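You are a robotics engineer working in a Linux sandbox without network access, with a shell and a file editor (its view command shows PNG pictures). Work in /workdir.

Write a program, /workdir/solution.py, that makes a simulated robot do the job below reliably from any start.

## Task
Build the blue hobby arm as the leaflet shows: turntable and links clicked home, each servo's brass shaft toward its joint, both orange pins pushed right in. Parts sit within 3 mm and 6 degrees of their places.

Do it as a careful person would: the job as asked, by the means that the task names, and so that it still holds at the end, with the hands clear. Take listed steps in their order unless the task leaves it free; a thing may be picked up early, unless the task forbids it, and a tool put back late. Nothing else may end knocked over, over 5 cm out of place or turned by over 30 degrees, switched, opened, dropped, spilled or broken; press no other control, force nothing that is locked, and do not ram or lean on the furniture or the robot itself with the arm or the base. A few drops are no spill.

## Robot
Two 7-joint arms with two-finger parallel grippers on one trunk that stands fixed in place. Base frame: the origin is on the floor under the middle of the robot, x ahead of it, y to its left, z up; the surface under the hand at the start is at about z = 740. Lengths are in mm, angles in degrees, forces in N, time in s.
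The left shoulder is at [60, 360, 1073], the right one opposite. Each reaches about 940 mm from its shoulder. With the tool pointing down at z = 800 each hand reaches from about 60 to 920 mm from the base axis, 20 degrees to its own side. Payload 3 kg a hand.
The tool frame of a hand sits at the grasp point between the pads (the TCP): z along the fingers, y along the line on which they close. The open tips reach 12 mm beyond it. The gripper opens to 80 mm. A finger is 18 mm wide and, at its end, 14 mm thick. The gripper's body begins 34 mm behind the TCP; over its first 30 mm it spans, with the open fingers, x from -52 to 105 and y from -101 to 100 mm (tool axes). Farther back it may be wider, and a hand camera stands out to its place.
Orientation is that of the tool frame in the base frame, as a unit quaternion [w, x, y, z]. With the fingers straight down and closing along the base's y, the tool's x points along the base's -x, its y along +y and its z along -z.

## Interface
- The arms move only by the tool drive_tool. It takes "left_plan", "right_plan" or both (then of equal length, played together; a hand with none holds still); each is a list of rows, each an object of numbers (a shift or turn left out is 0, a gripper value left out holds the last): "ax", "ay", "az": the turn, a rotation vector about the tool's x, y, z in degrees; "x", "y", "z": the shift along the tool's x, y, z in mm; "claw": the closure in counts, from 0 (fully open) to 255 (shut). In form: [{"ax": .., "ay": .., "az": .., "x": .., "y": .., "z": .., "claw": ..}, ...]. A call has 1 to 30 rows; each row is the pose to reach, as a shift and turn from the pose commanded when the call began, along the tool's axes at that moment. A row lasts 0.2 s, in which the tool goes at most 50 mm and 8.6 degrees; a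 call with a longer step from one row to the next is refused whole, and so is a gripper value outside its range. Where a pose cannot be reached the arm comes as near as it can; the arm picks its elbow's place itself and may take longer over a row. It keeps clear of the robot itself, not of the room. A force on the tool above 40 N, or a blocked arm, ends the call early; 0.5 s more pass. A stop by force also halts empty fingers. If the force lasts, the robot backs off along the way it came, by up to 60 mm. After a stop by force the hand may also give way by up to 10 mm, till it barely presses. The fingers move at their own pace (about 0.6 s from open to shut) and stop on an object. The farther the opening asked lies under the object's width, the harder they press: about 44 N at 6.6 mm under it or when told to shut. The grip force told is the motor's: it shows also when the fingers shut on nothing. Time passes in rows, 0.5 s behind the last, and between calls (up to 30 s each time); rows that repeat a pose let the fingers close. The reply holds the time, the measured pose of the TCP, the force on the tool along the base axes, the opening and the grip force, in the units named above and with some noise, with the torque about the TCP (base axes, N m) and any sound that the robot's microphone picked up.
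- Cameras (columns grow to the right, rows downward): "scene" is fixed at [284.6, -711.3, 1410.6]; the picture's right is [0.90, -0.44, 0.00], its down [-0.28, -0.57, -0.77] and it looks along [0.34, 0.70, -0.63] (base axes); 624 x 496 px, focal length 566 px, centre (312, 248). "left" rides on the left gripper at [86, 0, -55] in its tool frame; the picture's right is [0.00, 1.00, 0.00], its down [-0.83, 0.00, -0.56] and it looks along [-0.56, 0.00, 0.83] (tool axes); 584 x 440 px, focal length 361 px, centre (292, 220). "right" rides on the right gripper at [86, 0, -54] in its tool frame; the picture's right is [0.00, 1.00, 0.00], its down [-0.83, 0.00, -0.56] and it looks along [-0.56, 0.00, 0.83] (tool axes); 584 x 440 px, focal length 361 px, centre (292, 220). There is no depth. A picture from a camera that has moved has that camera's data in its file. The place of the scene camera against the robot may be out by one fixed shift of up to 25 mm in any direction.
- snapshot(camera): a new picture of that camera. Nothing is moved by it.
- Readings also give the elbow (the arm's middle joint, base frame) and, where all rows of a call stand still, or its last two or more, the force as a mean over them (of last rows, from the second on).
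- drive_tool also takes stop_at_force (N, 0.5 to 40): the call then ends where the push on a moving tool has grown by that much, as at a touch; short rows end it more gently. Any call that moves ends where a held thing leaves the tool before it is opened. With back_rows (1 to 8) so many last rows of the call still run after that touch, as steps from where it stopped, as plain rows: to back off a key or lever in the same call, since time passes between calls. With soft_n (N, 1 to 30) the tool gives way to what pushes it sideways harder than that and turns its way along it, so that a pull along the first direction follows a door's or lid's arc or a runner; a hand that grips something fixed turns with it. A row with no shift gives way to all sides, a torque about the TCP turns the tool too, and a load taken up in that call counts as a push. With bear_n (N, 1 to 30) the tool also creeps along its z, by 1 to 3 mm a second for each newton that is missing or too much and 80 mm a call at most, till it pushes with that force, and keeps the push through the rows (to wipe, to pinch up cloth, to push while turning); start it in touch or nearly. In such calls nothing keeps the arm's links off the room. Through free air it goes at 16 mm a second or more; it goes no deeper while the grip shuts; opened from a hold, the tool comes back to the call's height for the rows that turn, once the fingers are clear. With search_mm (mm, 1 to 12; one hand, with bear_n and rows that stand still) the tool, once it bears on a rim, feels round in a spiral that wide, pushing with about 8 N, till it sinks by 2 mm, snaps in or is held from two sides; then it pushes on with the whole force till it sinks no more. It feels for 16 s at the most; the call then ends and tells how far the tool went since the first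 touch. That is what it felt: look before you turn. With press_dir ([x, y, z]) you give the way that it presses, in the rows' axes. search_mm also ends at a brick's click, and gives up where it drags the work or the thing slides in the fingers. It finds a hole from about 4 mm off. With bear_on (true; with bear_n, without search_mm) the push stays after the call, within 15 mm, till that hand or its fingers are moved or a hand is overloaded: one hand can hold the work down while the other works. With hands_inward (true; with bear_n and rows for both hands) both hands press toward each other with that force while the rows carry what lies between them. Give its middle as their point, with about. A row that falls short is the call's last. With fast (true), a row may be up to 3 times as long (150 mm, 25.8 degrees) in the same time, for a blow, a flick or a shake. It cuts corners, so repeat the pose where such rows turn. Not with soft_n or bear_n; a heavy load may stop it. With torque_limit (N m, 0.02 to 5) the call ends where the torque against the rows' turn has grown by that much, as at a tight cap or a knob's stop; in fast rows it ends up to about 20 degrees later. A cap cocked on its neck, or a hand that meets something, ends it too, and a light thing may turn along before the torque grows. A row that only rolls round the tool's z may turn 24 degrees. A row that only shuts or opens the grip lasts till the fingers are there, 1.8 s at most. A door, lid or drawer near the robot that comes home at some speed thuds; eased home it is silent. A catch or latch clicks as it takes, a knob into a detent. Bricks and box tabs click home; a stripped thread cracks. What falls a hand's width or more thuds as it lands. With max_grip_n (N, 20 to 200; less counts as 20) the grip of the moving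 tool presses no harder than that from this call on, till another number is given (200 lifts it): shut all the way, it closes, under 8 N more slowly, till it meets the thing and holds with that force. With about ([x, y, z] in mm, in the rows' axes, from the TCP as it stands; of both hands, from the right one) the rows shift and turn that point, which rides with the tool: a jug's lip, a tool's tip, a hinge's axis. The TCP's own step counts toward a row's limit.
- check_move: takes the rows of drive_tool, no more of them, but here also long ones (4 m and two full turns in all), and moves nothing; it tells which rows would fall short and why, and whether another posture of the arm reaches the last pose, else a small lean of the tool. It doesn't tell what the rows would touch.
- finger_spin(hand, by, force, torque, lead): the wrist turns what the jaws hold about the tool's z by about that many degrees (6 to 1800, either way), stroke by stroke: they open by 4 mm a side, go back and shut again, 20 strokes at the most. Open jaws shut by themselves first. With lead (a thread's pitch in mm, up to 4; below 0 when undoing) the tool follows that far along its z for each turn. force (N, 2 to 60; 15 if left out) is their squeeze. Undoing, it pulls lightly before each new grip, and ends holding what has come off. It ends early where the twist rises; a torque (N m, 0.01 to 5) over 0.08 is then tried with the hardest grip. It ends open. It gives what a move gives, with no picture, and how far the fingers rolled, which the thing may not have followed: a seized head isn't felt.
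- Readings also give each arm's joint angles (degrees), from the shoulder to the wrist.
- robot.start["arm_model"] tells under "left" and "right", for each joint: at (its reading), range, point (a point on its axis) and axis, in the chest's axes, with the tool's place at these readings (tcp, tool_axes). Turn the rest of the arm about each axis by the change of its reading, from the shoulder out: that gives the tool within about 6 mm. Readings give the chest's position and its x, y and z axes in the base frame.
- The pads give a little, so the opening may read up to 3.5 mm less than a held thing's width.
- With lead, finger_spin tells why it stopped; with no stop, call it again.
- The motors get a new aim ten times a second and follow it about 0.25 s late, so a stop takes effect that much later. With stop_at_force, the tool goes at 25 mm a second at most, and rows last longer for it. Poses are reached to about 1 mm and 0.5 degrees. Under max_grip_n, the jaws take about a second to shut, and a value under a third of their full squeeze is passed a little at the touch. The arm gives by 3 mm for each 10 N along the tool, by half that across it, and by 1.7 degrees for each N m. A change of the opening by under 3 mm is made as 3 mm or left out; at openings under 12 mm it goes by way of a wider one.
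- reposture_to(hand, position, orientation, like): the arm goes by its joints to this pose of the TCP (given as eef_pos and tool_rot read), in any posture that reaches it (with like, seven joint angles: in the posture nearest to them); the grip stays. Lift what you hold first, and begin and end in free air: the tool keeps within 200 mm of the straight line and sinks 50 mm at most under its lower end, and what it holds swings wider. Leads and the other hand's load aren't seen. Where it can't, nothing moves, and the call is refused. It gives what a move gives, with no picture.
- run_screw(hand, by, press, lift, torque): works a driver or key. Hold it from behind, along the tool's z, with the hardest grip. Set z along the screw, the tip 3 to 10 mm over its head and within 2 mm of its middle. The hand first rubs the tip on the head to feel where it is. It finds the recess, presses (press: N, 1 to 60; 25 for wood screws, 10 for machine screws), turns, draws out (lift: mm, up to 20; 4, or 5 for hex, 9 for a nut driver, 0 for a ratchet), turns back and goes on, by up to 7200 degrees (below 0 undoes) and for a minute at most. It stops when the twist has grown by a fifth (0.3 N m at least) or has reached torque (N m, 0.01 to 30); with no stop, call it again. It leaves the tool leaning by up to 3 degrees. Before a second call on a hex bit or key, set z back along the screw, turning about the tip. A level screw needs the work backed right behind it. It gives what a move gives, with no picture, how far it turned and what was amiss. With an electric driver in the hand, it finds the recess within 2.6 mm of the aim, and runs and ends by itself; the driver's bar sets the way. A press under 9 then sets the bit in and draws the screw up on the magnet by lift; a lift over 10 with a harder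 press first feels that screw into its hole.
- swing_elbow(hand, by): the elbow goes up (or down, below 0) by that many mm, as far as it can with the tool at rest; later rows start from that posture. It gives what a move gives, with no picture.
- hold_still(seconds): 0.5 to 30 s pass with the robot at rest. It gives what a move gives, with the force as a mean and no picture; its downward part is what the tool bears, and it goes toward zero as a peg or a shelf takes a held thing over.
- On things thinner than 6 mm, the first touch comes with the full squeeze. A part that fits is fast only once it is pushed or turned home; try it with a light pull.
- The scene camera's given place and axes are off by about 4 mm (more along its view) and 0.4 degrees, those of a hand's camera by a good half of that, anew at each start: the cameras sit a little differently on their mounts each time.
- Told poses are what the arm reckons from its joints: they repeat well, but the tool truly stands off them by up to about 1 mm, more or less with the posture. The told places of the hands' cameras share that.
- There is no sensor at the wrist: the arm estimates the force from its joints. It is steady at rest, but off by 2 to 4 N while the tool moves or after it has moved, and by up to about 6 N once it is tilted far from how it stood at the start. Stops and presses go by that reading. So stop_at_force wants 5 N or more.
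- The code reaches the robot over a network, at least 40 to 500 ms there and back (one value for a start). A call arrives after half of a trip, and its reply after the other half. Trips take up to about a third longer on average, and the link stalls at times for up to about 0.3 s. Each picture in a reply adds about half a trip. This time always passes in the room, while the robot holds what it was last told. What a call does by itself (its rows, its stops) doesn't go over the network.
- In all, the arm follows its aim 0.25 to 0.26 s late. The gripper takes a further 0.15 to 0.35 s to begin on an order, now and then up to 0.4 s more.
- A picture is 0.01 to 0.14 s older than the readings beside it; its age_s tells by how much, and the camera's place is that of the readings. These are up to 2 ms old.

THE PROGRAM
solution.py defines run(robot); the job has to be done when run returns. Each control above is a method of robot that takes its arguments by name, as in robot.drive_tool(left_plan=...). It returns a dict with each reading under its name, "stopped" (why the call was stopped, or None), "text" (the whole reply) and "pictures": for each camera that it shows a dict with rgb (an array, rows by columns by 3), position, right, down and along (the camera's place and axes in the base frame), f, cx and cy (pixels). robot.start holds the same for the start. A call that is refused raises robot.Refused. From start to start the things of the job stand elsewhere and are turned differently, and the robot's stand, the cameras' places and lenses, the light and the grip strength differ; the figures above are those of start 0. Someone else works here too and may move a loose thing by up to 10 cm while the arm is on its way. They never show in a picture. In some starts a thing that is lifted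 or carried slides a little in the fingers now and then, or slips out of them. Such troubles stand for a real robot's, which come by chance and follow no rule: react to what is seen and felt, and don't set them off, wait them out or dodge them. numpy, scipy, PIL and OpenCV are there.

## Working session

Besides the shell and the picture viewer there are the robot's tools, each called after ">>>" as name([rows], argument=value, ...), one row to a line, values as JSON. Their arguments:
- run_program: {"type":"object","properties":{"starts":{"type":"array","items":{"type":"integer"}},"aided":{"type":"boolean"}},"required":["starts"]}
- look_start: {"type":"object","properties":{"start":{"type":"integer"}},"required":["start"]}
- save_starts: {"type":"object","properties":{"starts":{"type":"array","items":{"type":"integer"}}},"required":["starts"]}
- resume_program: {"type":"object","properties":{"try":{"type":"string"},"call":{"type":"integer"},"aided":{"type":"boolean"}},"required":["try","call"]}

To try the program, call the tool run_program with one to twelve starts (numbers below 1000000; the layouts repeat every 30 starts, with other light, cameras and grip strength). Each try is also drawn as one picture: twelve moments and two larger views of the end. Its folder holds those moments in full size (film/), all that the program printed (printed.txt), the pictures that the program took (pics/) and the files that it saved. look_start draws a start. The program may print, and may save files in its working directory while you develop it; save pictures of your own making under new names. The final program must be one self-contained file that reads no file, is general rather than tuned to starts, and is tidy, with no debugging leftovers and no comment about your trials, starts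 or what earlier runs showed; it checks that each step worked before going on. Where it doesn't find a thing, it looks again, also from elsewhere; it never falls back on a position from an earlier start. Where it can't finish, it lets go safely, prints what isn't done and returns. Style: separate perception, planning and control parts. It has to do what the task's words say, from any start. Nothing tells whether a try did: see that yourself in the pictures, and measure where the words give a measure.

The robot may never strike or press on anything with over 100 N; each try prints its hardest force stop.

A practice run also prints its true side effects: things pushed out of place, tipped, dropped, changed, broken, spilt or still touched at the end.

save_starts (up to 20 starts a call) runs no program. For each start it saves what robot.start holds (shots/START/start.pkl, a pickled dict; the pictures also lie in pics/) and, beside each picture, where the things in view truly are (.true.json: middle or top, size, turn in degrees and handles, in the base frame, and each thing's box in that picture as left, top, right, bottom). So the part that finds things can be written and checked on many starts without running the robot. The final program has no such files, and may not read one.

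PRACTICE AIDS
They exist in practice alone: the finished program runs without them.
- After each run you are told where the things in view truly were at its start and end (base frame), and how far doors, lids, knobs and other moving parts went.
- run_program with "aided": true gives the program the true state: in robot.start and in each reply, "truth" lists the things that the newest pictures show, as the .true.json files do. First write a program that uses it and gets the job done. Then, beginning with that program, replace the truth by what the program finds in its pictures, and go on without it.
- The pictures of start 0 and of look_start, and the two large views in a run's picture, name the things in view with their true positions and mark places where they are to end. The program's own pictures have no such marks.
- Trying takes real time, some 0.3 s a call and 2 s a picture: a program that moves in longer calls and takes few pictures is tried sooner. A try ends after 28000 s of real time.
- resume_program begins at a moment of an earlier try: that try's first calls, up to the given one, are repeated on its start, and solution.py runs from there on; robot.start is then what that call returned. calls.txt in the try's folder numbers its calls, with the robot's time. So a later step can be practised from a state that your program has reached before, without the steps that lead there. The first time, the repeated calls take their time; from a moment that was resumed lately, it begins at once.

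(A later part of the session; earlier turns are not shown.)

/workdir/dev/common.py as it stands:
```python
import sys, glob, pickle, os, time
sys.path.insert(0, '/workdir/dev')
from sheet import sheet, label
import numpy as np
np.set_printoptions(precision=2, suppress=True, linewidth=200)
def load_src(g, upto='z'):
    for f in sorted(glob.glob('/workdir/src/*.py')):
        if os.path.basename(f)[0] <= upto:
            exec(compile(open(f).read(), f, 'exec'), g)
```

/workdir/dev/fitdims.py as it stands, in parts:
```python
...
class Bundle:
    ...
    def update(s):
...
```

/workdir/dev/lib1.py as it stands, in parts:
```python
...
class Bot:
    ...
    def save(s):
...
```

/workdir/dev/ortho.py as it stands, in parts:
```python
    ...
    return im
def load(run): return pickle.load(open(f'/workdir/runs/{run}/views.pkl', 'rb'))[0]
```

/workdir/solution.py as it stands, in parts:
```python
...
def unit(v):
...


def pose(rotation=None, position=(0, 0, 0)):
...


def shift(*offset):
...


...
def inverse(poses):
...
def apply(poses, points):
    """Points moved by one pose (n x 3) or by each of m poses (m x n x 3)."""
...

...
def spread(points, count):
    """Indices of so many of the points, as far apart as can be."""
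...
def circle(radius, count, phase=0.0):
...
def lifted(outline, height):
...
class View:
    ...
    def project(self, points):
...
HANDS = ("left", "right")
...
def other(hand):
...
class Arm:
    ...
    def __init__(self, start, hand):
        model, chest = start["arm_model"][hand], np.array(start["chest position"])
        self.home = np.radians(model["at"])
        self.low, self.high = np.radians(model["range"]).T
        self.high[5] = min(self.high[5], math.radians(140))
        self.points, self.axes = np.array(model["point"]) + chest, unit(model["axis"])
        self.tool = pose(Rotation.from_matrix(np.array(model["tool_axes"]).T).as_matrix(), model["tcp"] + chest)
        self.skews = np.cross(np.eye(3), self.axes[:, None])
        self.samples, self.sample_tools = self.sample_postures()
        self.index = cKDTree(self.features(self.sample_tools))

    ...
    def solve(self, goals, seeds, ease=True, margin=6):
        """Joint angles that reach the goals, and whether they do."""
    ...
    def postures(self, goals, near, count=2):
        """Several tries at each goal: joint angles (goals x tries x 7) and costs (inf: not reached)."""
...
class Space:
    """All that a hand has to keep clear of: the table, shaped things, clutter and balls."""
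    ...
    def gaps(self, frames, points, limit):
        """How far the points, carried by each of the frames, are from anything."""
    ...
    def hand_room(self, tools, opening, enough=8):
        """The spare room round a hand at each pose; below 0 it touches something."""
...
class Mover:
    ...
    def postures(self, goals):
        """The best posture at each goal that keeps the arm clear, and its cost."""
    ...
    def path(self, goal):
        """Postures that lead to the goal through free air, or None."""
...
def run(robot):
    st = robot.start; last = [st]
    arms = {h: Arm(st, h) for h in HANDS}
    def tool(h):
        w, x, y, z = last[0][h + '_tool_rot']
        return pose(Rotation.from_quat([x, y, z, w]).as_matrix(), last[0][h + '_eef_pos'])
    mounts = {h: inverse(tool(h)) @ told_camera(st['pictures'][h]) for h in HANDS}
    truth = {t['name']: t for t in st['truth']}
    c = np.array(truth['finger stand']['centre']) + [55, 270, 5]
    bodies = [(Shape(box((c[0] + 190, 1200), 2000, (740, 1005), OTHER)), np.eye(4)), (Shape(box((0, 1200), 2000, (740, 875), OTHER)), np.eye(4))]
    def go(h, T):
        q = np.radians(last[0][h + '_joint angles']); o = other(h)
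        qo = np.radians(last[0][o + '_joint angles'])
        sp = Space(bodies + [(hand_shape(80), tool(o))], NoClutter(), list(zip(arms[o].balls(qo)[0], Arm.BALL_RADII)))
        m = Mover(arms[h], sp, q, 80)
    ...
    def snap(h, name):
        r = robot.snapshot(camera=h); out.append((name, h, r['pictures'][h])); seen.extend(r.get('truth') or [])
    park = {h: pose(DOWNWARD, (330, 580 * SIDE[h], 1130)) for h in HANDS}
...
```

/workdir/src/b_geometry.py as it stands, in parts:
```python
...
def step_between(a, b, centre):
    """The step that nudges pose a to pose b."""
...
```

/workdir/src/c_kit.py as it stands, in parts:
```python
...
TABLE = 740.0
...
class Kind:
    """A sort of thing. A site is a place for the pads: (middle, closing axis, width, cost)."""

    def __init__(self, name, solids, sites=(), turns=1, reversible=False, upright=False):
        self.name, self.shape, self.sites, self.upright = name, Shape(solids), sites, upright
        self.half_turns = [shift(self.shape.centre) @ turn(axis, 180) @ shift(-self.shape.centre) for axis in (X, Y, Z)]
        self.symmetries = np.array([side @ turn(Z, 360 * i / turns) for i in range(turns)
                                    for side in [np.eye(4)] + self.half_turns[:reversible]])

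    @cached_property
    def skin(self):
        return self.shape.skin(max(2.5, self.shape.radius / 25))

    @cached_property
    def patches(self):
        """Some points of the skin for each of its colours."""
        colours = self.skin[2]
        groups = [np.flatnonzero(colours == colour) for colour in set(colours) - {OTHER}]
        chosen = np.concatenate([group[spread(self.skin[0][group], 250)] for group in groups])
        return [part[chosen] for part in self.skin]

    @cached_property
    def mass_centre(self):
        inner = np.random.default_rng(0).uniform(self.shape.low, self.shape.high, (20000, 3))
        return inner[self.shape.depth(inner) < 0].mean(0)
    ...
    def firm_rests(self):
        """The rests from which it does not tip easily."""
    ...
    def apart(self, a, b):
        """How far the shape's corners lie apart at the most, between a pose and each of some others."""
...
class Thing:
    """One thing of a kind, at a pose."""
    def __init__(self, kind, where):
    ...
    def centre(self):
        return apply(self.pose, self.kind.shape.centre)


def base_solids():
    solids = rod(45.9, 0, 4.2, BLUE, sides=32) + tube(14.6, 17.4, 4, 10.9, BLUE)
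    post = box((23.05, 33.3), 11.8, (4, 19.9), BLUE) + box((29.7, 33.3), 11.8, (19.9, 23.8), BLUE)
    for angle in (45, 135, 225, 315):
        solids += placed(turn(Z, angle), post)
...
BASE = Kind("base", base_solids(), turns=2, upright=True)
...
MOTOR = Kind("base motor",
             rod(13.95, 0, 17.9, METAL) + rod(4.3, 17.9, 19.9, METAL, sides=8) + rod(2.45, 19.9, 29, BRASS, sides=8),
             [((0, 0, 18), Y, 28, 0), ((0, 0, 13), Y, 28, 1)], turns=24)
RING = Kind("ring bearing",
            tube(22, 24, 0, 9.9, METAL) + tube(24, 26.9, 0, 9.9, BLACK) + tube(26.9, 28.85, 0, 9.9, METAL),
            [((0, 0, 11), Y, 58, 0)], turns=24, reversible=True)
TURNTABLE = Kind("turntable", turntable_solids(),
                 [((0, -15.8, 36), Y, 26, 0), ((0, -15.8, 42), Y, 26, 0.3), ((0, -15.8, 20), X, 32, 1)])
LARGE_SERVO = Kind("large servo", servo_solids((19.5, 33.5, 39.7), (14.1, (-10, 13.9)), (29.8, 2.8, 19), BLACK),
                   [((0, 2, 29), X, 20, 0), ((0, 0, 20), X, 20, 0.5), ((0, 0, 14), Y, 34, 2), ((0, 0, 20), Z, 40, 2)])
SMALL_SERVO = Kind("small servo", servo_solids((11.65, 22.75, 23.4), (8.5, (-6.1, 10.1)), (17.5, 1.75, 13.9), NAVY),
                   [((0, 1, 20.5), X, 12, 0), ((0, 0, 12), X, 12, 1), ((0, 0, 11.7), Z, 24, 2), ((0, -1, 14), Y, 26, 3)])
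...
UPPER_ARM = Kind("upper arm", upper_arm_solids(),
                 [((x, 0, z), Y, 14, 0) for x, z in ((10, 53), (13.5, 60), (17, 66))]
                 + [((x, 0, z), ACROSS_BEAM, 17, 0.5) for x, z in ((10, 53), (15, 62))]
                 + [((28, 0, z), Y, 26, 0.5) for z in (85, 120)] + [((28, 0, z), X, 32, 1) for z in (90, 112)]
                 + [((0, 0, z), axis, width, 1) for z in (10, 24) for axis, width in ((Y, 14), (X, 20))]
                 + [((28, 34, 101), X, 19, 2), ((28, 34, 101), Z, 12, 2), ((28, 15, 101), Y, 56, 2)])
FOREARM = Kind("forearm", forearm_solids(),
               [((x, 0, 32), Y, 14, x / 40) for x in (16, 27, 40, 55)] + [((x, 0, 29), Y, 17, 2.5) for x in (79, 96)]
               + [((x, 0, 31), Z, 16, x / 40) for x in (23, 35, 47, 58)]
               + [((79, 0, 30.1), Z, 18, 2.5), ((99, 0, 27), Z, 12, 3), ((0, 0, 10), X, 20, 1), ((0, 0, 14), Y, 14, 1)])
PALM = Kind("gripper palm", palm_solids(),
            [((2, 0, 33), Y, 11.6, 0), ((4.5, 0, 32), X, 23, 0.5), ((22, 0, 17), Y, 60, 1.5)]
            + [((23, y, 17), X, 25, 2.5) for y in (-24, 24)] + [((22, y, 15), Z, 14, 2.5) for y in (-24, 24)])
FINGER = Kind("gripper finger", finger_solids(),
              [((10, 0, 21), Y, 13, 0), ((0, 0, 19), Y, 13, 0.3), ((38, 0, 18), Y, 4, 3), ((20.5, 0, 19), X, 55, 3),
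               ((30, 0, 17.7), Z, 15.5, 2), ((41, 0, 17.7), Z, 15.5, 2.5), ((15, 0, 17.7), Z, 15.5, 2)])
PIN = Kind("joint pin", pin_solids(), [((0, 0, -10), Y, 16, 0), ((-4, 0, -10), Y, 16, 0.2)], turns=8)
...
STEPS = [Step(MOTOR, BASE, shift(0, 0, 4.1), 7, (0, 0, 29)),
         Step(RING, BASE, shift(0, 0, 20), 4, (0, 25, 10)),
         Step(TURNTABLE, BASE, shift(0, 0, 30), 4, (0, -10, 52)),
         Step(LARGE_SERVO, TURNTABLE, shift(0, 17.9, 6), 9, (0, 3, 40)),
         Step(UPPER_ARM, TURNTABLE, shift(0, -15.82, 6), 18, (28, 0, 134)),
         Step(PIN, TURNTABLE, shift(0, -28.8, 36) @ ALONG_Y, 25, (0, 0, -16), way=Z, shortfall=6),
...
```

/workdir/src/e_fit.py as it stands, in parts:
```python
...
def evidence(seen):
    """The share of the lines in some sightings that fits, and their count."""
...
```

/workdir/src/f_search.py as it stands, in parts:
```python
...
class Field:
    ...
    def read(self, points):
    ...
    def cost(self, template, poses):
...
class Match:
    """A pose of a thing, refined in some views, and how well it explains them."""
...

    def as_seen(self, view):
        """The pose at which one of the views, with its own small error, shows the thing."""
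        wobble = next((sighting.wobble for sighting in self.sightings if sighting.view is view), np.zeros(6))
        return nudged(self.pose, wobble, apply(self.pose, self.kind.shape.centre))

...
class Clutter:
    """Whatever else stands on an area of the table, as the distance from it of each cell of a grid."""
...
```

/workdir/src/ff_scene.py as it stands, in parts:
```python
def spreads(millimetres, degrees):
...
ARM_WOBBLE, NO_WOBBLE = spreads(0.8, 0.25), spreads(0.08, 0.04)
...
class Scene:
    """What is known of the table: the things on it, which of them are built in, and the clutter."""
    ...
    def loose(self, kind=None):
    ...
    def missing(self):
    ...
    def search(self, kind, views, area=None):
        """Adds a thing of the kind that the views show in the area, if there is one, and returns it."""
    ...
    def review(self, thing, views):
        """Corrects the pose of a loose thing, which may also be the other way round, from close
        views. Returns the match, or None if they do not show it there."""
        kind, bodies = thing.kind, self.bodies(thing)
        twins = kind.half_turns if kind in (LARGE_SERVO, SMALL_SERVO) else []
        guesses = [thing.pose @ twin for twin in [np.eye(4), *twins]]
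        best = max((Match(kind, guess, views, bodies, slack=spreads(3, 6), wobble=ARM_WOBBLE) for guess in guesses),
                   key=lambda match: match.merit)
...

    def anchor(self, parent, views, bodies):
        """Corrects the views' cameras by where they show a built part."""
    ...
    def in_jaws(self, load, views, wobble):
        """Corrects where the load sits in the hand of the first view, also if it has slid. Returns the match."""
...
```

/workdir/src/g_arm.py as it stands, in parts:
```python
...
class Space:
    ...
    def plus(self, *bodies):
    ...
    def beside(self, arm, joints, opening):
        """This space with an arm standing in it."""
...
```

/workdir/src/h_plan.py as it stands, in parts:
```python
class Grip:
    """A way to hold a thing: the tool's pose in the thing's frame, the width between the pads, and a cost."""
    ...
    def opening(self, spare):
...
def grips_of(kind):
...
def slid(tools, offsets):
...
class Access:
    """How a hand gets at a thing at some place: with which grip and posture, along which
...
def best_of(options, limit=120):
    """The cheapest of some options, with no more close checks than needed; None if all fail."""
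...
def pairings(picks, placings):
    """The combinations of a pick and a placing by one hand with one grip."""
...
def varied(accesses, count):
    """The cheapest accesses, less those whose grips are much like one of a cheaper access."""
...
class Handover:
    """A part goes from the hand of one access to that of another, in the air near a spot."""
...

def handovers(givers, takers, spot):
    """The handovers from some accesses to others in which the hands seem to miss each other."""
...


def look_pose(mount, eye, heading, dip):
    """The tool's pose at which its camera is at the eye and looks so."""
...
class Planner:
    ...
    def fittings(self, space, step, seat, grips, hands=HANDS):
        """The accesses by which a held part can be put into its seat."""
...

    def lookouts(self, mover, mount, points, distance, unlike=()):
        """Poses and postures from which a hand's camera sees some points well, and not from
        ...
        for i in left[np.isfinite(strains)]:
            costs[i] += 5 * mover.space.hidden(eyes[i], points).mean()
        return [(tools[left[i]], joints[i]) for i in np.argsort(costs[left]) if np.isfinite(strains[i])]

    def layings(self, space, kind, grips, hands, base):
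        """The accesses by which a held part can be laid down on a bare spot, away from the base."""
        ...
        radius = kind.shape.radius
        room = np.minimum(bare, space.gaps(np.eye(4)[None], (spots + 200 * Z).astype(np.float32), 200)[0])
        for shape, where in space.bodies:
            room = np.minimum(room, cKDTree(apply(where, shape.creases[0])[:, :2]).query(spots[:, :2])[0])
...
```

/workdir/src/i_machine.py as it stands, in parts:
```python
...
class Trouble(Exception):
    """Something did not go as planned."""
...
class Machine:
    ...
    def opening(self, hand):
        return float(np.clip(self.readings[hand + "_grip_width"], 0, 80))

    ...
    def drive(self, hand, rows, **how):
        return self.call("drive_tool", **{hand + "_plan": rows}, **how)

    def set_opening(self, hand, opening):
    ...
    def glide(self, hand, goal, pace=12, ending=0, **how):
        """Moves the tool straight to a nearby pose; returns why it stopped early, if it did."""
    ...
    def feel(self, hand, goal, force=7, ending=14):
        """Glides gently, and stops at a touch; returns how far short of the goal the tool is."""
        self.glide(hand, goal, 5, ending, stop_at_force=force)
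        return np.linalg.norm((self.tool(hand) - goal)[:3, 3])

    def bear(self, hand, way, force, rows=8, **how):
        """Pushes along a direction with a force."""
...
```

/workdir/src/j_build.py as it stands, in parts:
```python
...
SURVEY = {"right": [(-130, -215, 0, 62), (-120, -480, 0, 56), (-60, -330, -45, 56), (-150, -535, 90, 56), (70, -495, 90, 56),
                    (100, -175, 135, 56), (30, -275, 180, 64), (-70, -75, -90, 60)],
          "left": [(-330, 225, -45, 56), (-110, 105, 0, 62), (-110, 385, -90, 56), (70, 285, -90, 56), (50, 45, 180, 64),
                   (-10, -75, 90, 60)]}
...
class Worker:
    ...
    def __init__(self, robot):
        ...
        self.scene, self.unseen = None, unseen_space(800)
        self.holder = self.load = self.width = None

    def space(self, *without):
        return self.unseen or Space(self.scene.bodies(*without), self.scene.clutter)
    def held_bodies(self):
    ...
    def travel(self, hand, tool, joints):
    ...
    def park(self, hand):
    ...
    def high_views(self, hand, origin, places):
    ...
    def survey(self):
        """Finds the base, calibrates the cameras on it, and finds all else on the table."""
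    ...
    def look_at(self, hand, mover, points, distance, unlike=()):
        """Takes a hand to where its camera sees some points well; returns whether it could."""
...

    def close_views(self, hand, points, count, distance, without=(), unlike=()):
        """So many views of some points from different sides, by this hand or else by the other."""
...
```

```bash
cd /workdir; python3 - <<'E'
p='src/j_build.py'; s=open(p).read()
s=s[:s.index('    def close_views(')]
s+='''    def close_views(self, points, count, distance, unlike=()):
        """So many views of some points from different sides, by the nearer hand or else by the other."""
        views, nearer = [], HANDS[int(points[:, 1].mean() < 0)]
        for hand in (nearer, other(nearer)):
            while len(views) < count:
                self.park(other(hand))
                if not self.look_at(hand, self.mover(hand), points, distance, [*unlike, *(view.eye for view in views)]):
                    break
                views.append(self.view(hand))
        return views

    def watch(self, hand, joints, tools, points):
        """Has the other hand look at some points from the side, clear of this hand at some poses near a posture."""
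        mover, arm = self.mover(other(hand)), self.machine.arms[hand]
        for posture in arm.solve(np.array(tools), joints, ease=False, margin=3)[0]:
            mover.space = mover.space.beside(arm, posture, self.machine.opening(hand) + 14)
        eye = (self.machine.tool(hand) @ self.machine.rigs[hand].mount)[:3, 3]
        return self.look_at(other(hand), mover, points, 170, [eye])

    def find(self, kind, near):
        """Looks for a thing that is not where it was: first round that place, then everywhere."""
        around = lifted(circle(70, 12) + near[:2], TABLE + 10)
        views = self.close_views(around, 3, 300)
        if self.scene.search(kind, views, near[:2] + np.array([[-170], [170]])):
            return
        for hand in HANDS:
            views += self.high_views(hand, self.scene.base.centre, SURVEY[hand])
        if not self.scene.search(kind, views):
            raise Trouble(f"the {kind.name} is nowhere to be seen")

    def lose(self, thing, why):
        self.scene.things.remove(thing)
        self.last_seen[thing.kind] = thing.centre
        raise Trouble(f"the {thing.kind.name} {why}")

    def inspect(self, thing):
        """Takes a close look at a loose thing, and returns the views."""
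        views = self.close_views(thing.probes, 1, 110 + 1.2 * thing.kind.shape.radius)
        if not self.scene.review(thing, views):
            self.lose(thing, "is not where it was")
        return views

    def check_load(self):
        if self.load and not self.width - 4.5 < self.machine.opening(self.holder) < self.width + 4:
            kind, self.last_seen[self.load.kind] = self.load.kind, self.held_centre
            self.holder = self.load = None
            raise Trouble(f"the {kind.name} slipped out")

    def grasp(self, thing, pick, views):
        """Picks a thing up."""
        machine, hand, planned = self.machine, pick.arm.hand, thing.pose
        self.park(other(hand))
        machine.set_opening(hand, pick.opening)
        self.travel(hand, slid(pick.tool, pick.retreat), pick.joints)
        above, view = machine.tool(hand), self.view(hand)
        match = self.scene.review(thing, views + [view])
        if not match or not match.fits(view):
            self.lose(thing, "is not where it was")
        change = inverse(planned) @ pick.tool
        if self.space().hand_room((thing.pose @ change)[None], pick.opening)[0] < -0.6 or thing.kind.apart(planned, thing.pose) > 6:
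            raise Trouble(f"the {thing.kind.name} lies otherwise than it seemed")
        goal = match.as_seen(view) @ change
        machine.glide(hand, slid(goal, pick.retreat * 0.6))
        if machine.feel(hand, goal) < 2.5:
            machine.set_opening(hand, 0)
            if pick.grip.width - 4.5 < machine.opening(hand) < pick.grip.width + 2:
                self.scene.things.remove(thing)
                self.take(hand, thing.kind, pick.grip)
                machine.feel(hand, slid(machine.tool(hand), pick.lift), 15, 0)
                return self.check_load()
            machine.set_opening(hand, pick.opening)
        machine.glide(hand, above)
        raise Trouble(f"the jaws missed the {thing.kind.name}")

    def take(self, hand, kind, grip):
        self.holder, self.load, self.width = hand, Thing(kind, inverse(grip.tool)), grip.width

    @property
    def held_centre(self):
        return apply(self.machine.tool(self.holder), self.load.centre)

    @property
    def grip(self):
        return Grip(inverse(self.load.pose), self.width)

    def release(self, access):
        """Lets go of the load, draws the hand back, and returns the part as a thing of the scene."""
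        machine, hand = self.machine, self.holder
        thing = Thing(self.load.kind, machine.tool(hand) @ self.load.pose)
        machine.set_opening(hand, access.opening)
        self.scene.things.append(thing)
        self.holder = self.load = None
        machine.feel(hand, slid(machine.tool(hand), access.retreat), 12, 4)
        return thing

    def lay_down(self):
        """Lays the load on a bare spot."""
        machine, hand = self.machine, self.holder
        laying = best_of(self.planner.layings(self.space(), self.load.kind, [self.grip], [hand], self.scene.base))
        if not laying:
            raise Trouble(f"there is no place for the {self.load.kind.name}")
        self.park(other(hand))
        self.travel(hand, slid(laying.tool, 0.6 * laying.lift), laying.joints)
        self.check_load()
        machine.feel(hand, laying.tool, 5)
        self.release(laying)

    def hand_over(self, handover):
        """Passes the load to the other hand."""
        machine, giver, taker, grip = self.machine, self.holder, other(self.holder), handover.taker.grip
        self.park(taker)
        self.travel(giver, handover.where @ self.grip.tool, handover.postures[0])
        self.check_load()
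        machine.set_opening(taker, grip.opening(Handover.SPARE))
        back = shift(-Access.RETREAT * Z)
        self.travel(taker, handover.where @ grip.tool @ back, handover.postures[1])
        views, planned = [self.view(giver), self.view(taker)], self.load.pose
        match = self.scene.in_jaws(self.load, views, ARM_WOBBLE)
        if not match.is_sound or self.load.kind.apart(planned, self.load.pose) > 4:
            raise Trouble(f"the {self.load.kind.name} has slid")
        goal = match.as_seen(views[1]) @ grip.tool
        machine.glide(taker, goal @ shift(-0.6 * Access.RETREAT * Z))
        if machine.feel(taker, goal) < 2.5:
            machine.set_opening(taker, 0)
            if grip.width - 4.5 < machine.opening(taker) < grip.width + 2:
                machine.set_opening(giver, self.grip.opening(Handover.SPARE))
                self.take(taker, self.load.kind, grip)
                machine.feel(giver, machine.tool(giver) @ back, 12, 4)
                return self.check_load()
            machine.set_opening(taker, grip.opening(Handover.SPARE))
        machine.glide(taker, goal @ back)
        raise Trouble(f"the other hand missed the {self.load.kind.name}")


class Builder(Worker):
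    """Goes through the leaflet's steps."""

    def joint_points(self, step, part):
        """Points on a part and on its parent near the place where they meet."""
        points = np.vstack([part.probes, self.scene.parent(step).probes])
        return points[np.argsort(np.linalg.norm(points - self.scene.seat(step)[:3, 3], axis=1))[:len(points) * 2 // 3]]

    def line_up(self, step, fitting, hands):
        """Brings the load straight before its seat, by sight; returns the tool's pose at which it is in."""
        machine, hand, parent = self.machine, self.holder, self.scene.parent(step)
        on_parent, way = inverse(parent.pose) @ fitting.thing.pose, -unit(fitting.lift)
        for _ in range(4):
            views, planned = [self.view(eye) for eye in hands], self.load.pose
            self.scene.anchor(parent, views, self.held_bodies())
            match = self.scene.in_jaws(self.load, views, NO_WOBBLE)
            if not match.is_sound or self.load.kind.apart(planned, self.load.pose) > 4:
                raise Trouble(f"the {step.kind.name} has slid")
            place = parent.pose @ on_parent
            goal = machine.tool(hand) @ inverse(views[0].tool) @ place @ inverse(self.load.pose)
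            _, aside, angle = misplacement(step, place, match.pose)
            machine.glide(hand, slid(goal, fitting.lift + 14 * way), 4)
            self.check_load()
            if aside < 0.6 and angle < 0.8:
                break
        return goal

    def fit(self, step, fitting):
        """Puts the load into its seat, and returns it as a thing of the scene."""
        machine, hand, way = self.machine, self.holder, -unit(fitting.lift)
        self.park(other(hand))
        self.travel(hand, slid(fitting.tool, fitting.lift), fitting.joints)
        self.check_load()
        points = self.joint_points(step, Thing(step.kind, slid(fitting.thing.pose, fitting.lift)))
        watched = self.watch(hand, fitting.joints, [fitting.tool, slid(fitting.tool, fitting.retreat)], points)
        hands = [hand, other(hand)][:1 + watched]
        goal = self.line_up(step, fitting, hands)
        machine.feel(hand, slid(goal, 1.0 * way), 9, 30)
        if not step.shortfall:
            machine.bear(hand, way, 20)
        short = (goal - machine.tool(hand))[:3, 3] @ way
        if short > 3:
            machine.glide(hand, slid(goal, fitting.lift), 5)
            raise Trouble(f"the {step.kind.name} does not go in")
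        return self.release(fitting), hands

    def measure(self, step, part, views):
        """How far a part that was put in stands out of its seat, or None if it isn't in it."""
        self.scene.anchor(self.scene.parent(step), views, [])
        match = Match(part.kind, part.pose, views, self.scene.bodies(part), slack=spreads(2, 3), wobble=NO_WOBBLE)
        if not match.is_sound:
            return None
        part.pose = match.pose
        out, aside, angle = misplacement(step, self.scene.seat(step), part.pose)
        return out if aside < 2.5 and angle < 5 else None

    def press(self, step, part):
        """Pushes a part home with the fingertips."""
        machine, seat = self.machine, self.scene.seat(step)
        way, plan = seat[:3, :3] @ step.way, self.planner.press(self.space(part), step, part, seat)
        if not plan:
            raise Trouble(f"the {step.kind.name} cannot be pressed")
        arm, tool, joints = plan
        self.park(other(arm.hand))
        machine.set_opening(arm.hand, 0)
        self.travel(arm.hand, slid(tool, -30 * way), joints)
        machine.feel(arm.hand, tool, 6, 6)
        machine.bear(arm.hand, way, 25, 12)
        machine.glide(arm.hand, slid(tool, -30 * way), 6)

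    def finish(self, step, part, hands):
        """Checks a part that was put in, and presses it home."""
        views = [self.view(hand) for hand in hands]
        for _ in range(3):
            out = self.measure(step, part, views)
            if out is None:
                break
            if out < 1.0:
                self.scene.built.append(part)
                return
            self.press(step, part)
            views = self.close_views(self.joint_points(step, part), 2, 170)
        raise Trouble(f"the {step.kind.name} is not home")

    def meeting_spot(self):
        return np.array([self.scene.base.centre[0] - 220, 0, TABLE + 150])

    def deliver(self, step):
        """Puts the load in, or else passes it to the other hand, or else lays it down."""
        space, seat, planner = self.space(), self.scene.seat(step), self.planner
        fitting = best_of(planner.fittings(space, step, seat, [self.grip], [self.holder]))
        if fitting:
            return self.finish(step, *self.fit(step, fitting))
        holding = Access(self.machine.arms[self.holder], space, self.load, self.grip, Z, None, 0)
        holding.extra = 0
        takers = planner.fittings(space, step, seat, grips_of(step.kind), [other(self.holder)])
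        handover = best_of(handovers([holding], takers, self.meeting_spot()))
        return self.hand_over(handover) if handover else self.lay_down()

    def best_pick(self, space, step, seat, picks):
        """The pick that leads to a fitting at the least cost, by itself or through a handover, and that cost."""
        direct = self.planner.direct(space, step, seat, picks)
        options = [(direct.chosen[0], direct.cost + direct.extra)] if direct else []
        if picks and (not direct or options[0][1] > 6):
            takers = self.planner.fittings(space, step, seat, grips_of(step.kind))
            handover = best_of(handovers(picks, takers, self.meeting_spot()))
            options += [(handover.giver, handover.cost + handover.extra + 1)] if handover else []
        return min(options, key=lambda option: option[1], default=(None, np.inf))

    def set_aside(self, thing):
        views, space = self.inspect(thing), self.space(thing)
        picks = varied(self.planner.picks(space, thing), 30)
        grips = [pick.grip for pick in picks]
        plan = best_of(pairings(picks, self.planner.layings(space, thing.kind, grips, HANDS, self.scene.base)))
        if not plan:
            raise Trouble(f"the {thing.kind.name} cannot be picked up")
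        self.grasp(thing, plan.chosen[0], views)
        self.lay_down()

    def fetch(self, step):
        """Picks up the part for a step."""
        seat = self.scene.seat(step)
        thing = min(self.scene.loose(step.kind), key=lambda thing: np.linalg.norm(thing.centre - seat[:3, 3]))
        views, space = self.inspect(thing), self.space(thing)
        pick = self.best_pick(space, step, seat, self.planner.picks(space, thing))[0]
        return self.grasp(thing, pick, views) if pick else self.set_aside(thing)

    def crowded(self):
        """The loose parts that lie on the base, or will be hard to get at once the arm stands beside them."""
        base, standing, found = self.scene.base, {BASE: self.scene.base.pose}, []
        bodies, left = [], self.scene.loose()
        for step in STEPS:
            seat = standing[step.kind] = standing[step.parent] @ step.seat
            for thing in [thing for thing in left if thing.kind is step.kind and thing not in found]:
                distance = np.linalg.norm((thing.probes - base.centre)[:, :2], axis=1).min()
                now = Space([t.body for t in self.scene.things if t is not thing and (t in left or not t.kind.sites)],
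                            self.scene.clutter)
                then = now.plus(*bodies)
                if distance < 50 or distance < 190 and bodies and self.hindered(step, seat, thing, now, then):
                    found.append(thing)
            left.remove(next(thing for thing in left if thing.kind is step.kind))
            bodies.append((step.kind.shape, seat))
        return found

    def hindered(self, step, seat, thing, now, then):
        costs = []
        for space in (now, then):
            picks = self.planner.picks(space, thing)
            plan = self.planner.direct(then, step, seat, picks) or best_of(picks)
            costs.append(plan.cost + plan.extra + 5 * isinstance(plan, Access) if plan else np.inf)
        return costs[1] > costs[0] + 1

    def keep_trying(self, is_done, action, tries=12):
        for _ in range(tries):
            try:
                self.check_load()
                for kind in list(self.last_seen):
                    self.find(kind, self.last_seen[kind])
                    del self.last_seen[kind]
                if is_done():
                    return
                action()
            except Trouble as trouble:
                print(f"Trying again: {trouble}.")
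        raise Trouble("it did not work")

    def build(self):
        self.survey()
        self.assemble()

    def assemble(self):
        for thing in self.crowded() if len(self.scene.built) == 1 else ():
            self.keep_trying(lambda: thing not in self.scene.things and not self.load,
                             lambda: self.lay_down() if self.load else self.set_aside(thing))
        for number, step in enumerate(STEPS, 1):
            self.keep_trying(lambda: len(self.scene.built) > number,
                             lambda: self.deliver(step) if self.load else self.fetch(step))
        for hand in HANDS:
            self.park(hand)


def run(robot):
    Builder(robot).build()
'''
s=s.replace("        self.holder = self.load = self.width = None\n","        self.holder = self.load = self.width = None\n        self.last_seen = {}\n")
open(p,'w').write(s)

p='src/c_kit.py'; s=open(p).read()
s=s.replace('''    @cached_property
    def mass_centre(self):''','''    @cached_property
    def probes(self):
        """A few points just off the skin."""
        points, normals, _ = self.skin
        return (points + 0.5 * normals)[spread(points, 48)]

    @cached_property
    def mass_centre(self):''')
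s=s.replace('''        return apply(self.pose, self.kind.shape.centre)

''','''        return apply(self.pose, self.kind.shape.centre)

    @property
    def probes(self):
        return apply(self.pose, self.kind.probes)

''')
open(p,'w').write(s)
p='src/f_search.py'; s=open(p).read()
s=s.replace('''    def as_seen(self, view):''','''    def fits(self, view):
        """Whether one of the views, by itself, does not deny the match."""
        support, lines = evidence([sighting for sighting in self.sightings if sighting.view is view])
        return lines < 25 or support > 0.4

    def as_seen(self, view):''')
open(p,'w').write(s)
p='src/ff_scene.py'; s=open(p).read()
s=s.replace("slack=spreads(3, 6), wobble=ARM_WOBBLE","slack=spreads(1.2, 2), wobble=ARM_WOBBLE")
open(p,'w').write(s)
p='src/h_plan.py'; s=open(p).read()
s=s.replace("costs[i] += 5 * mover.space.hidden","costs[i] += 8 * mover.space.hidden")
s=s.replace("        room = np.minimum(bare, space.gaps(np.eye(4)[None], (spots + 200 * Z).astype(np.float32), 200)[0])\n","        room = bare\n")
open(p,'w').write(s)
E
cat > dev/hooks.py <<'E'


# ---------------------------------------------------------------- dev hooks
import pickle, time, os, traceback, builtins
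from PIL import Image
KINDS = {k.name: k for k in list(globals().values()) if isinstance(k, Kind)}
LOG = open('log.txt', 'w'); CALLS = [0]; T0 = time.time(); SHORT = []; NPIC = [0]; BUILDER = [None]
np.set_printoptions(precision=2, suppress=True, linewidth=200)
def log(*a): builtins.print(f'[{CALLS[0]} {time.time()-T0:.0f}s]', *a, file=LOG, flush=True)
def print(*a): log('PRINT', *a); SHORT.append(f'{CALLS[0]}:' + ' '.join(map(str, a)).replace('Trying again: ', ''))
def tilt(T): return round(math.degrees(math.acos(np.clip(-T[2, 2], -1, 1))))
def wrap(cls, name, after=None, before=None):
    f = getattr(cls, name)
    def g(self, *a, **k):
        if before: before(self, *a, **k)
        r = f(self, *a, **k)
        if after: after(self, r, *a, **k)
        return r
    setattr(cls, name, g)
def _call(self, r, control, **k):
    CALLS[0] += 1
    if control == 'snapshot': return
    h = k.get('hand') or ('left' if 'left_plan' in k else 'right')
    extra = [l for l in r['text'].split('\n') if not l.startswith(('time_s', 'left_', 'right_', 'chest'))]
    if control == 'drive_tool' or extra or r['stopped']:
        log('   ', control[:5], h[0], {a: b for a, b in k.items() if a in ('stop_at_force', 'bear_n', 'search_mm')}, r[h + '_eef_pos'], 'F', r[h + '_ft_force'], 'w', r[h + '_grip_width'], '|'.join(extra)[:260])
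wrap(Machine, 'call', _call)
def overlay(name, views, items, bodies):
    ims = []
    for v in views:
        im = cv2.resize((255 * (v.rgb / 255.) ** 0.8).astype(np.uint8), None, fx=1.5, fy=1.5, interpolation=cv2.INTER_CUBIC)
        for (kind, where), col in zip(items, ((255, 0, 0), (0, 255, 0), (255, 255, 0))):
            p, _ = v.lines(kind.shape, where, bodies + [(k.shape, w) for k, w in items if w is not where])
            for u, w in ((v.project(apply(where, p))[0] + .5) * 1.5 - .5): cv2.circle(im, (round(u), round(w)), 0, col, -1)
        ims.append(im[::-1, ::-1])
    if ims: Image.fromarray(np.hstack(ims)).save(f'o{CALLS[0]:03d}_{name}.jpg', quality=88)
def mtext(m): return 'None' if m is None else f'sup {m.support:.2f} {[round(float(s.support()),2) for s in m.sightings]} like {m.likeness:.2f} n {m.lines} wob {[np.abs(s.wobble[:3]).max().round(1).item() for s in m.sightings]}'
def delta(a, b, c): return (step_between(a, b, c) * [1, 1, 1, 57.3, 57.3, 57.3]).round(1).tolist()
OLD = {}
def _review(self, m, thing, views):
    log('review', thing.kind.name, mtext(m), delta(OLD['p'], thing.pose, thing.centre)); overlay('review', views, [(thing.kind, thing.pose)], self.bodies(thing))
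wrap(Scene, 'review', _review, lambda self, thing, views: OLD.update(p=thing.pose))
wrap(Scene, 'anchor', lambda self, m, parent, views, bodies: (log('anchor', parent.kind.name, mtext(m), delta(OLD['p'], parent.pose, parent.centre)), OLD.update(parent=parent)), lambda self, parent, *a: OLD.update(p=parent.pose))
def _jaws(self, m, load, views, wobble):
    log('in_jaws', mtext(m), delta(OLD['p'], load.pose, np.zeros(3))); par = OLD.get('parent') or self.base
    overlay('jaws', views, [(load.kind, m.pose), (par.kind, par.pose)], self.bodies(par))
wrap(Scene, 'in_jaws', _jaws, lambda self, load, *a: OLD.update(p=load.pose))
wrap(Scene, 'search', lambda self, t, kind, *a: log('search', kind.name, t and ((t.centre - self.base.centre).round(), t.pose[2, :3])))
_mis = misplacement
def misplacement(step, seat, where):
    r = _mis(step, seat, where); log('misplacement out/aside/angle', np.array(r)); return r
def _measure(self, out, step, part, views):
    par = self.scene.parent(step); log('measure', out); overlay('measure', views, [(part.kind, part.pose), (par.kind, par.pose)], self.scene.bodies(par, part))
wrap(Builder, 'measure', _measure)
def acc(a): return f'{a.arm.hand} grip {a.grip.tool[:3,3].round()} w{a.grip.width} tilt {tilt(a.tool)} open {a.opening} cost {a.cost:.1f}+{a.extra:.1f} at {a.tool[:3,3].round(1)}'
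wrap(Worker, 'grasp', None, lambda self, thing, pick, views: log('GRASP', thing.kind.name, acc(pick)))
wrap(Builder, 'fit', None, lambda self, step, f: log('FIT', step.kind.name, acc(f)))
wrap(Builder, 'line_up', lambda self, g, *a: log('goal', (shift(self.machine.rigs[self.holder].offset) @ g)[:3, 3].round(1)))
wrap(Builder, 'press', None, lambda self, step, part: (log('PRESS'), SHORT.append('press')))
wrap(Worker, 'lay_down', None, lambda self: (log('LAY DOWN'), SHORT.append('lay ' + self.load.kind.name)))
wrap(Worker, 'hand_over', None, lambda self, h: (log('HANDOVER', acc(h.taker), h.where[:3, 3].round()), SHORT.append('handover')))
def state(b):
    sc = b.scene
    return dict(start={k: v for k, v in b.machine.robot.start.items() if k not in ('truth',)}, rigs={h: r.__dict__ for h, r in b.machine.rigs.items()},
                things=[(t.kind.name, t.pose) for t in sc.things], built=[sc.things.index(t) for t in sc.built], good=sc.good,
                load=b.load and (b.holder, b.load.kind.name, b.load.pose, b.width), last_seen={k.name: v for k, v in b.last_seen.items()})
def checkpoint(b, *a, **k):
    st = state(b); st['start'] = OLD.setdefault('start', {k: v for k, v in st['start'].items() if k != 'pictures'}); st['clutter'] = OLD['clutter']
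    pickle.dump(st, open(f'cp{CALLS[0]:03d}.pkl', 'wb')); log('CHECKPOINT')
def _survey(self, views):
    c = dict(self.scene.clutter.__dict__); c['distance'] = np.minimum(c['distance'], 1e4).astype(np.float16)
    pickle.dump(c, open('clutter.pkl', 'wb')); OLD['clutter'] = os.path.abspath('clutter.pkl'); checkpoint(self)
    log('base', self.scene.base.pose[:3, 3], 'good', self.scene.good, 'missing', [k.name for k in self.scene.missing()], 'views', len(views))
    if SAVE_VIEWS: pickle.dump([(v.rgb, v.focal, v.centre, v.told_tool, v.opening, [h for h in HANDS if self.machine.rigs[h] is v.rig][0]) for v in views], open('views.pkl', 'wb'))
wrap(Worker, 'survey', _survey)
for name in ('fetch', 'deliver', 'set_aside'): wrap(Builder, name, None, checkpoint)
def restore(b, path):
    import glob
    st = pickle.load(open(path, 'rb')); sc = b.scene = Scene.__new__(Scene); b.unseen = None
    sc.things = [Thing(KINDS[n], p) for n, p in st['things']]; sc.base = sc.things[0]; sc.built = [sc.things[i] for i in st['built']]; sc.good = st['good']
    cl = st['clutter'] if os.path.exists(st['clutter']) else os.path.join(os.path.dirname(path), 'clutter.pkl')
    sc.clutter = Clutter.__new__(Clutter); sc.clutter.__dict__ = pickle.load(open(cl, 'rb')); sc.clutter.distance = sc.clutter.distance.astype(np.float32)
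    OLD['clutter'], OLD['start'] = os.path.abspath(cl), st['start']
    for h in HANDS: b.machine.rigs[h].__dict__ = st['rigs'][h]
    if st['load']: b.holder, b.load, b.width = st['load'][0], Thing(KINDS[st['load'][1]], st['load'][2]), st['load'][3]
    b.last_seen = {KINDS[n]: v for n, v in st['last_seen'].items()}
    return st
_run = run
def run(robot):
    try:
        if RESUME:
            st = pickle.load(open(RESUME, 'rb')); CALLS[0] = int(os.path.basename(RESUME)[2:-4])
            b = Builder.__new__(Builder); now = dict(robot.start)
            class R:
                start = {**st['start'], **now, 'arm_model': st['start']['arm_model'], 'chest position': st['start']['chest position'],
                         'pictures': {h: dict(right=X, down=Y, along=Z, position=X) for h in HANDS}}
                def __getattr__(self, n): return getattr(robot, n)
            Builder.__init__(b, R()); restore(b, RESUME)
            EXPERIMENT(b) if EXPERIMENT else b.assemble()
        elif ONLY_SURVEY: Builder(robot).survey()
        else: _run(robot)
    except Exception:
        log(traceback.format_exc()); SHORT.append(traceback.format_exc()[-500:])
    builtins.print(f'{CALLS[0]} calls {time.time()-T0:.0f}s;', '; '.join(SHORT)[-900:])
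RESUME = EXPERIMENT = None; ONLY_SURVEY = SAVE_VIEWS = False
E
cat > dev/mk.sh <<'E'
#!/bin/bash
# usage: mk.sh [python lines appended]
cd /workdir; cat src/*.py dev/hooks.py > solution.py; for l in "$@"; do echo "$l" >> solution.py; done; python3 -m py_compile solution.py && wc -l solution.py
E
chmod +x dev/mk.sh; dev/mk.sh; cd dev; python3 -c "
from common import *
load_src(globals())
m=np.eye(4)
print(look_pose(m,(0,0,0),0,56).round(2)); print(look_pose(m,(0,0,0),90,56).round(2))
for k in (MOTOR,RING,TURNTABLE,LARGE_SERVO,SMALL_SERVO,UPPER_ARM,FOREARM,PALM,FINGER,PIN): print(k.name,len(k.rests),k.firm_rests[:,2,:3].round(2).tolist())
"
```

```text
2446 solution.py
[[-0.    0.83  0.56  0.  ]
 [ 1.    0.    0.    0.  ]
 [-0.    0.56 -0.83  0.  ]
 [ 0.    0.    0.    1.  ]]
[[-1.   -0.    0.    0.  ]
 [ 0.    0.83  0.56  0.  ]
 [-0.    0.56 -0.83  0.  ]
 [ 0.    0.    0.    1.  ]]
base motor 4 [[0.0, 0.0, 1.0], [0.56, -0.83, 0.0]]
ring bearing 2 [[0.0, 0.0, 1.0]]
turntable 12 [[0.0, 0.0, 1.0], [0.0, -0.67, -0.74]]
large servo 8 [[0.0, 0.0, 1.0], [-1.0, 0.0, 0.0], [1.0, 0.0, 0.0], [0.0, -1.0, 0.0], [0.0, 1.0, 0.08], [0.0, 0.0, -1.0]]
small servo 7 [[0.0, 0.0, 1.0], [-1.0, 0.0, 0.0], [1.0, 0.0, 0.0], [0.0, -1.0, 0.0], [0.0, 0.0, -1.0], [0.0, 0.99, 0.16]]
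upper arm 6 [[0.0, 1.0, 0.08], [0.97, 0.0, -0.24], [-0.92, 0.0, 0.4], [0.0, -0.93, 0.35]]
forearm 7 [[0.02, -1.0, 0.0], [0.02, 1.0, 0.0], [-0.01, 0.0, -1.0], [-0.21, 0.0, 0.98]]
gripper palm 13 [[-0.22, 0.0, 0.98], [-0.59, 0.0, -0.8], [-1.0, 0.0, 0.0]]
gripper finger 7 [[0.0, -1.0, 0.0], [0.0, 1.0, 0.0], [0.0, 0.0, -1.0], [-0.19, 0.0, 0.98], [1.0, 0.0, 0.0]]
joint pin 3 [[0.0, 0.0, 1.0], [0.0, -1.0, 0.0]]
```

>>> run_program(starts=[25])

```text
start 25: the program ran to its end; ended at 1057 s after 475 calls; force stops 0; side effects: none; picture: runs/012_start25/film.png
truly, at the start (base frame, mm): base motor middle [447.0, -136.0, 755.0], turned 140.0 degrees; ring bearing middle [483.0, 111.0, 745.0], turned 131.0 degrees; large servo middle [716.0, 46.0, 760.0], turned -57.0 degrees; small servo middle [510.0, 37.0, 752.0], turned -64.0 degrees; gripper palm middle [614.0, -132.0, 756.0], turned 140.0 degrees; gripper finger middle [493.0, -335.0, 749.0], turned -70.0 degrees; gripper finger middle [487.0, -22.0, 749.0], turned 63.0 degrees; joint pin middle [535.0, -113.0, 748.0], turned -103.0 degrees; joint pin middle [535.0, -192.0, 748.0], turned -93.0 degrees; turntable middle [646.0, 182.0, 766.0], turned -61.0 degrees; upper arm link middle [757.0, -50.0, 812.0], turned -87.0 degrees; forearm link middle [749.0, -182.0, 764.0], turned -87.0 degrees; finger stand middle [565.0, -255.0, 747.0], turned -90.0 degrees; target cup middle [545.0, -410.0, 762.0], turned 90.0 degrees; target cup middle [655.0, -410.0, 762.0], turned 90.0 degrees; screw pack middle [555.0, 445.0, 748.0], turned -98.0 degrees
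truly, at the end (base frame, mm): base motor middle [620.0, 15.0, 760.0], turned 5.0 degrees; ring bearing middle [483.0, 111.0, 745.0], turned 131.0 degrees; large servo middle [716.0, 46.0, 760.0], turned -57.0 degrees; small servo middle [510.0, 37.0, 752.0], turned -64.0 degrees; gripper palm middle [344.0, -57.0, 756.0], turned 30.0 degrees; gripper finger middle [493.0, -335.0, 749.0], turned -70.0 degrees; gripper finger middle [344.0, 87.0, 749.0], turned 60.0 degrees; joint pin middle [535.0, -113.0, 748.0], turned -103.0 degrees; joint pin middle [535.0, -192.0, 748.0], turned -93.0 degrees; turntable middle [646.0, 182.0, 766.0], turned -61.0 degrees; upper arm link middle [757.0, -50.0, 812.0], turned -87.0 degrees; forearm link middle [749.0, -182.0, 764.0], turned -87.0 degrees; link stand middle [748.0, -165.0, 753.0], turned -87.0 degrees; finger stand middle [565.0, -255.0, 747.0], turned -90.0 degrees; hobby arm leaflet middle [922.0, -61.0, 873.0], turned -91.0 degrees; target cup middle [655.0, -410.0, 762.0], turned 90.0 degrees
truly, parts that move: white spares box right side turns from 90 (shut) to 0 (open) degrees: -0 at the start, -0 to -0 on the way, -0 at the end; white spares box inner wall turns from 90 (shut) to 0 (open) degrees: -0 at the start, -0 to -0 on the way, -0 at the end; white spares box right front ear turns from 90 (shut) to 0 (open) degrees: -0 at the start, -0 to -0 on the way, -0 at the end; white spares box front wall turns from 90 (shut) to 0 (open) degrees: -0 at the start, -0 to -0 on the way, -0 at the end
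475 calls 529s; lay gripper palm; lay gripper finger; press; press; press; 152:the base motor is not home.; press; press; press; 217:the base motor is not home.; press; press; press; 287:the base motor is not home.; press; press; press; 349:the base motor is not home.; press; press; press; 411:the base motor is not home.; press; press; press; 475:the base motor is not home.; ild
    self.assemble()
    ~~~~~~~~~~~~~^^
  File "solution.py", line 2334, in assemble
    self.keep_trying(lambda: len(self.scene.built) > number,
    ~~~~~~~~~~~~~~~~^^^^^^^^^^^^^^^^^^^^^^^^^^^^^^^^^^^^^^^^
                     lambda: self.deliver(step) if self.load else self.fetch(step))
                     ^^^^^^^^^^^^^^^^^^^^^^^^^^^^^^^^^^^^^^^^^^^^^^^^^^^^^^^^^^^^^^
  File "solution.py", line 2323, in keep_trying
    raise Trouble("it did not work")
<run_path>.Trouble: it did not work
```

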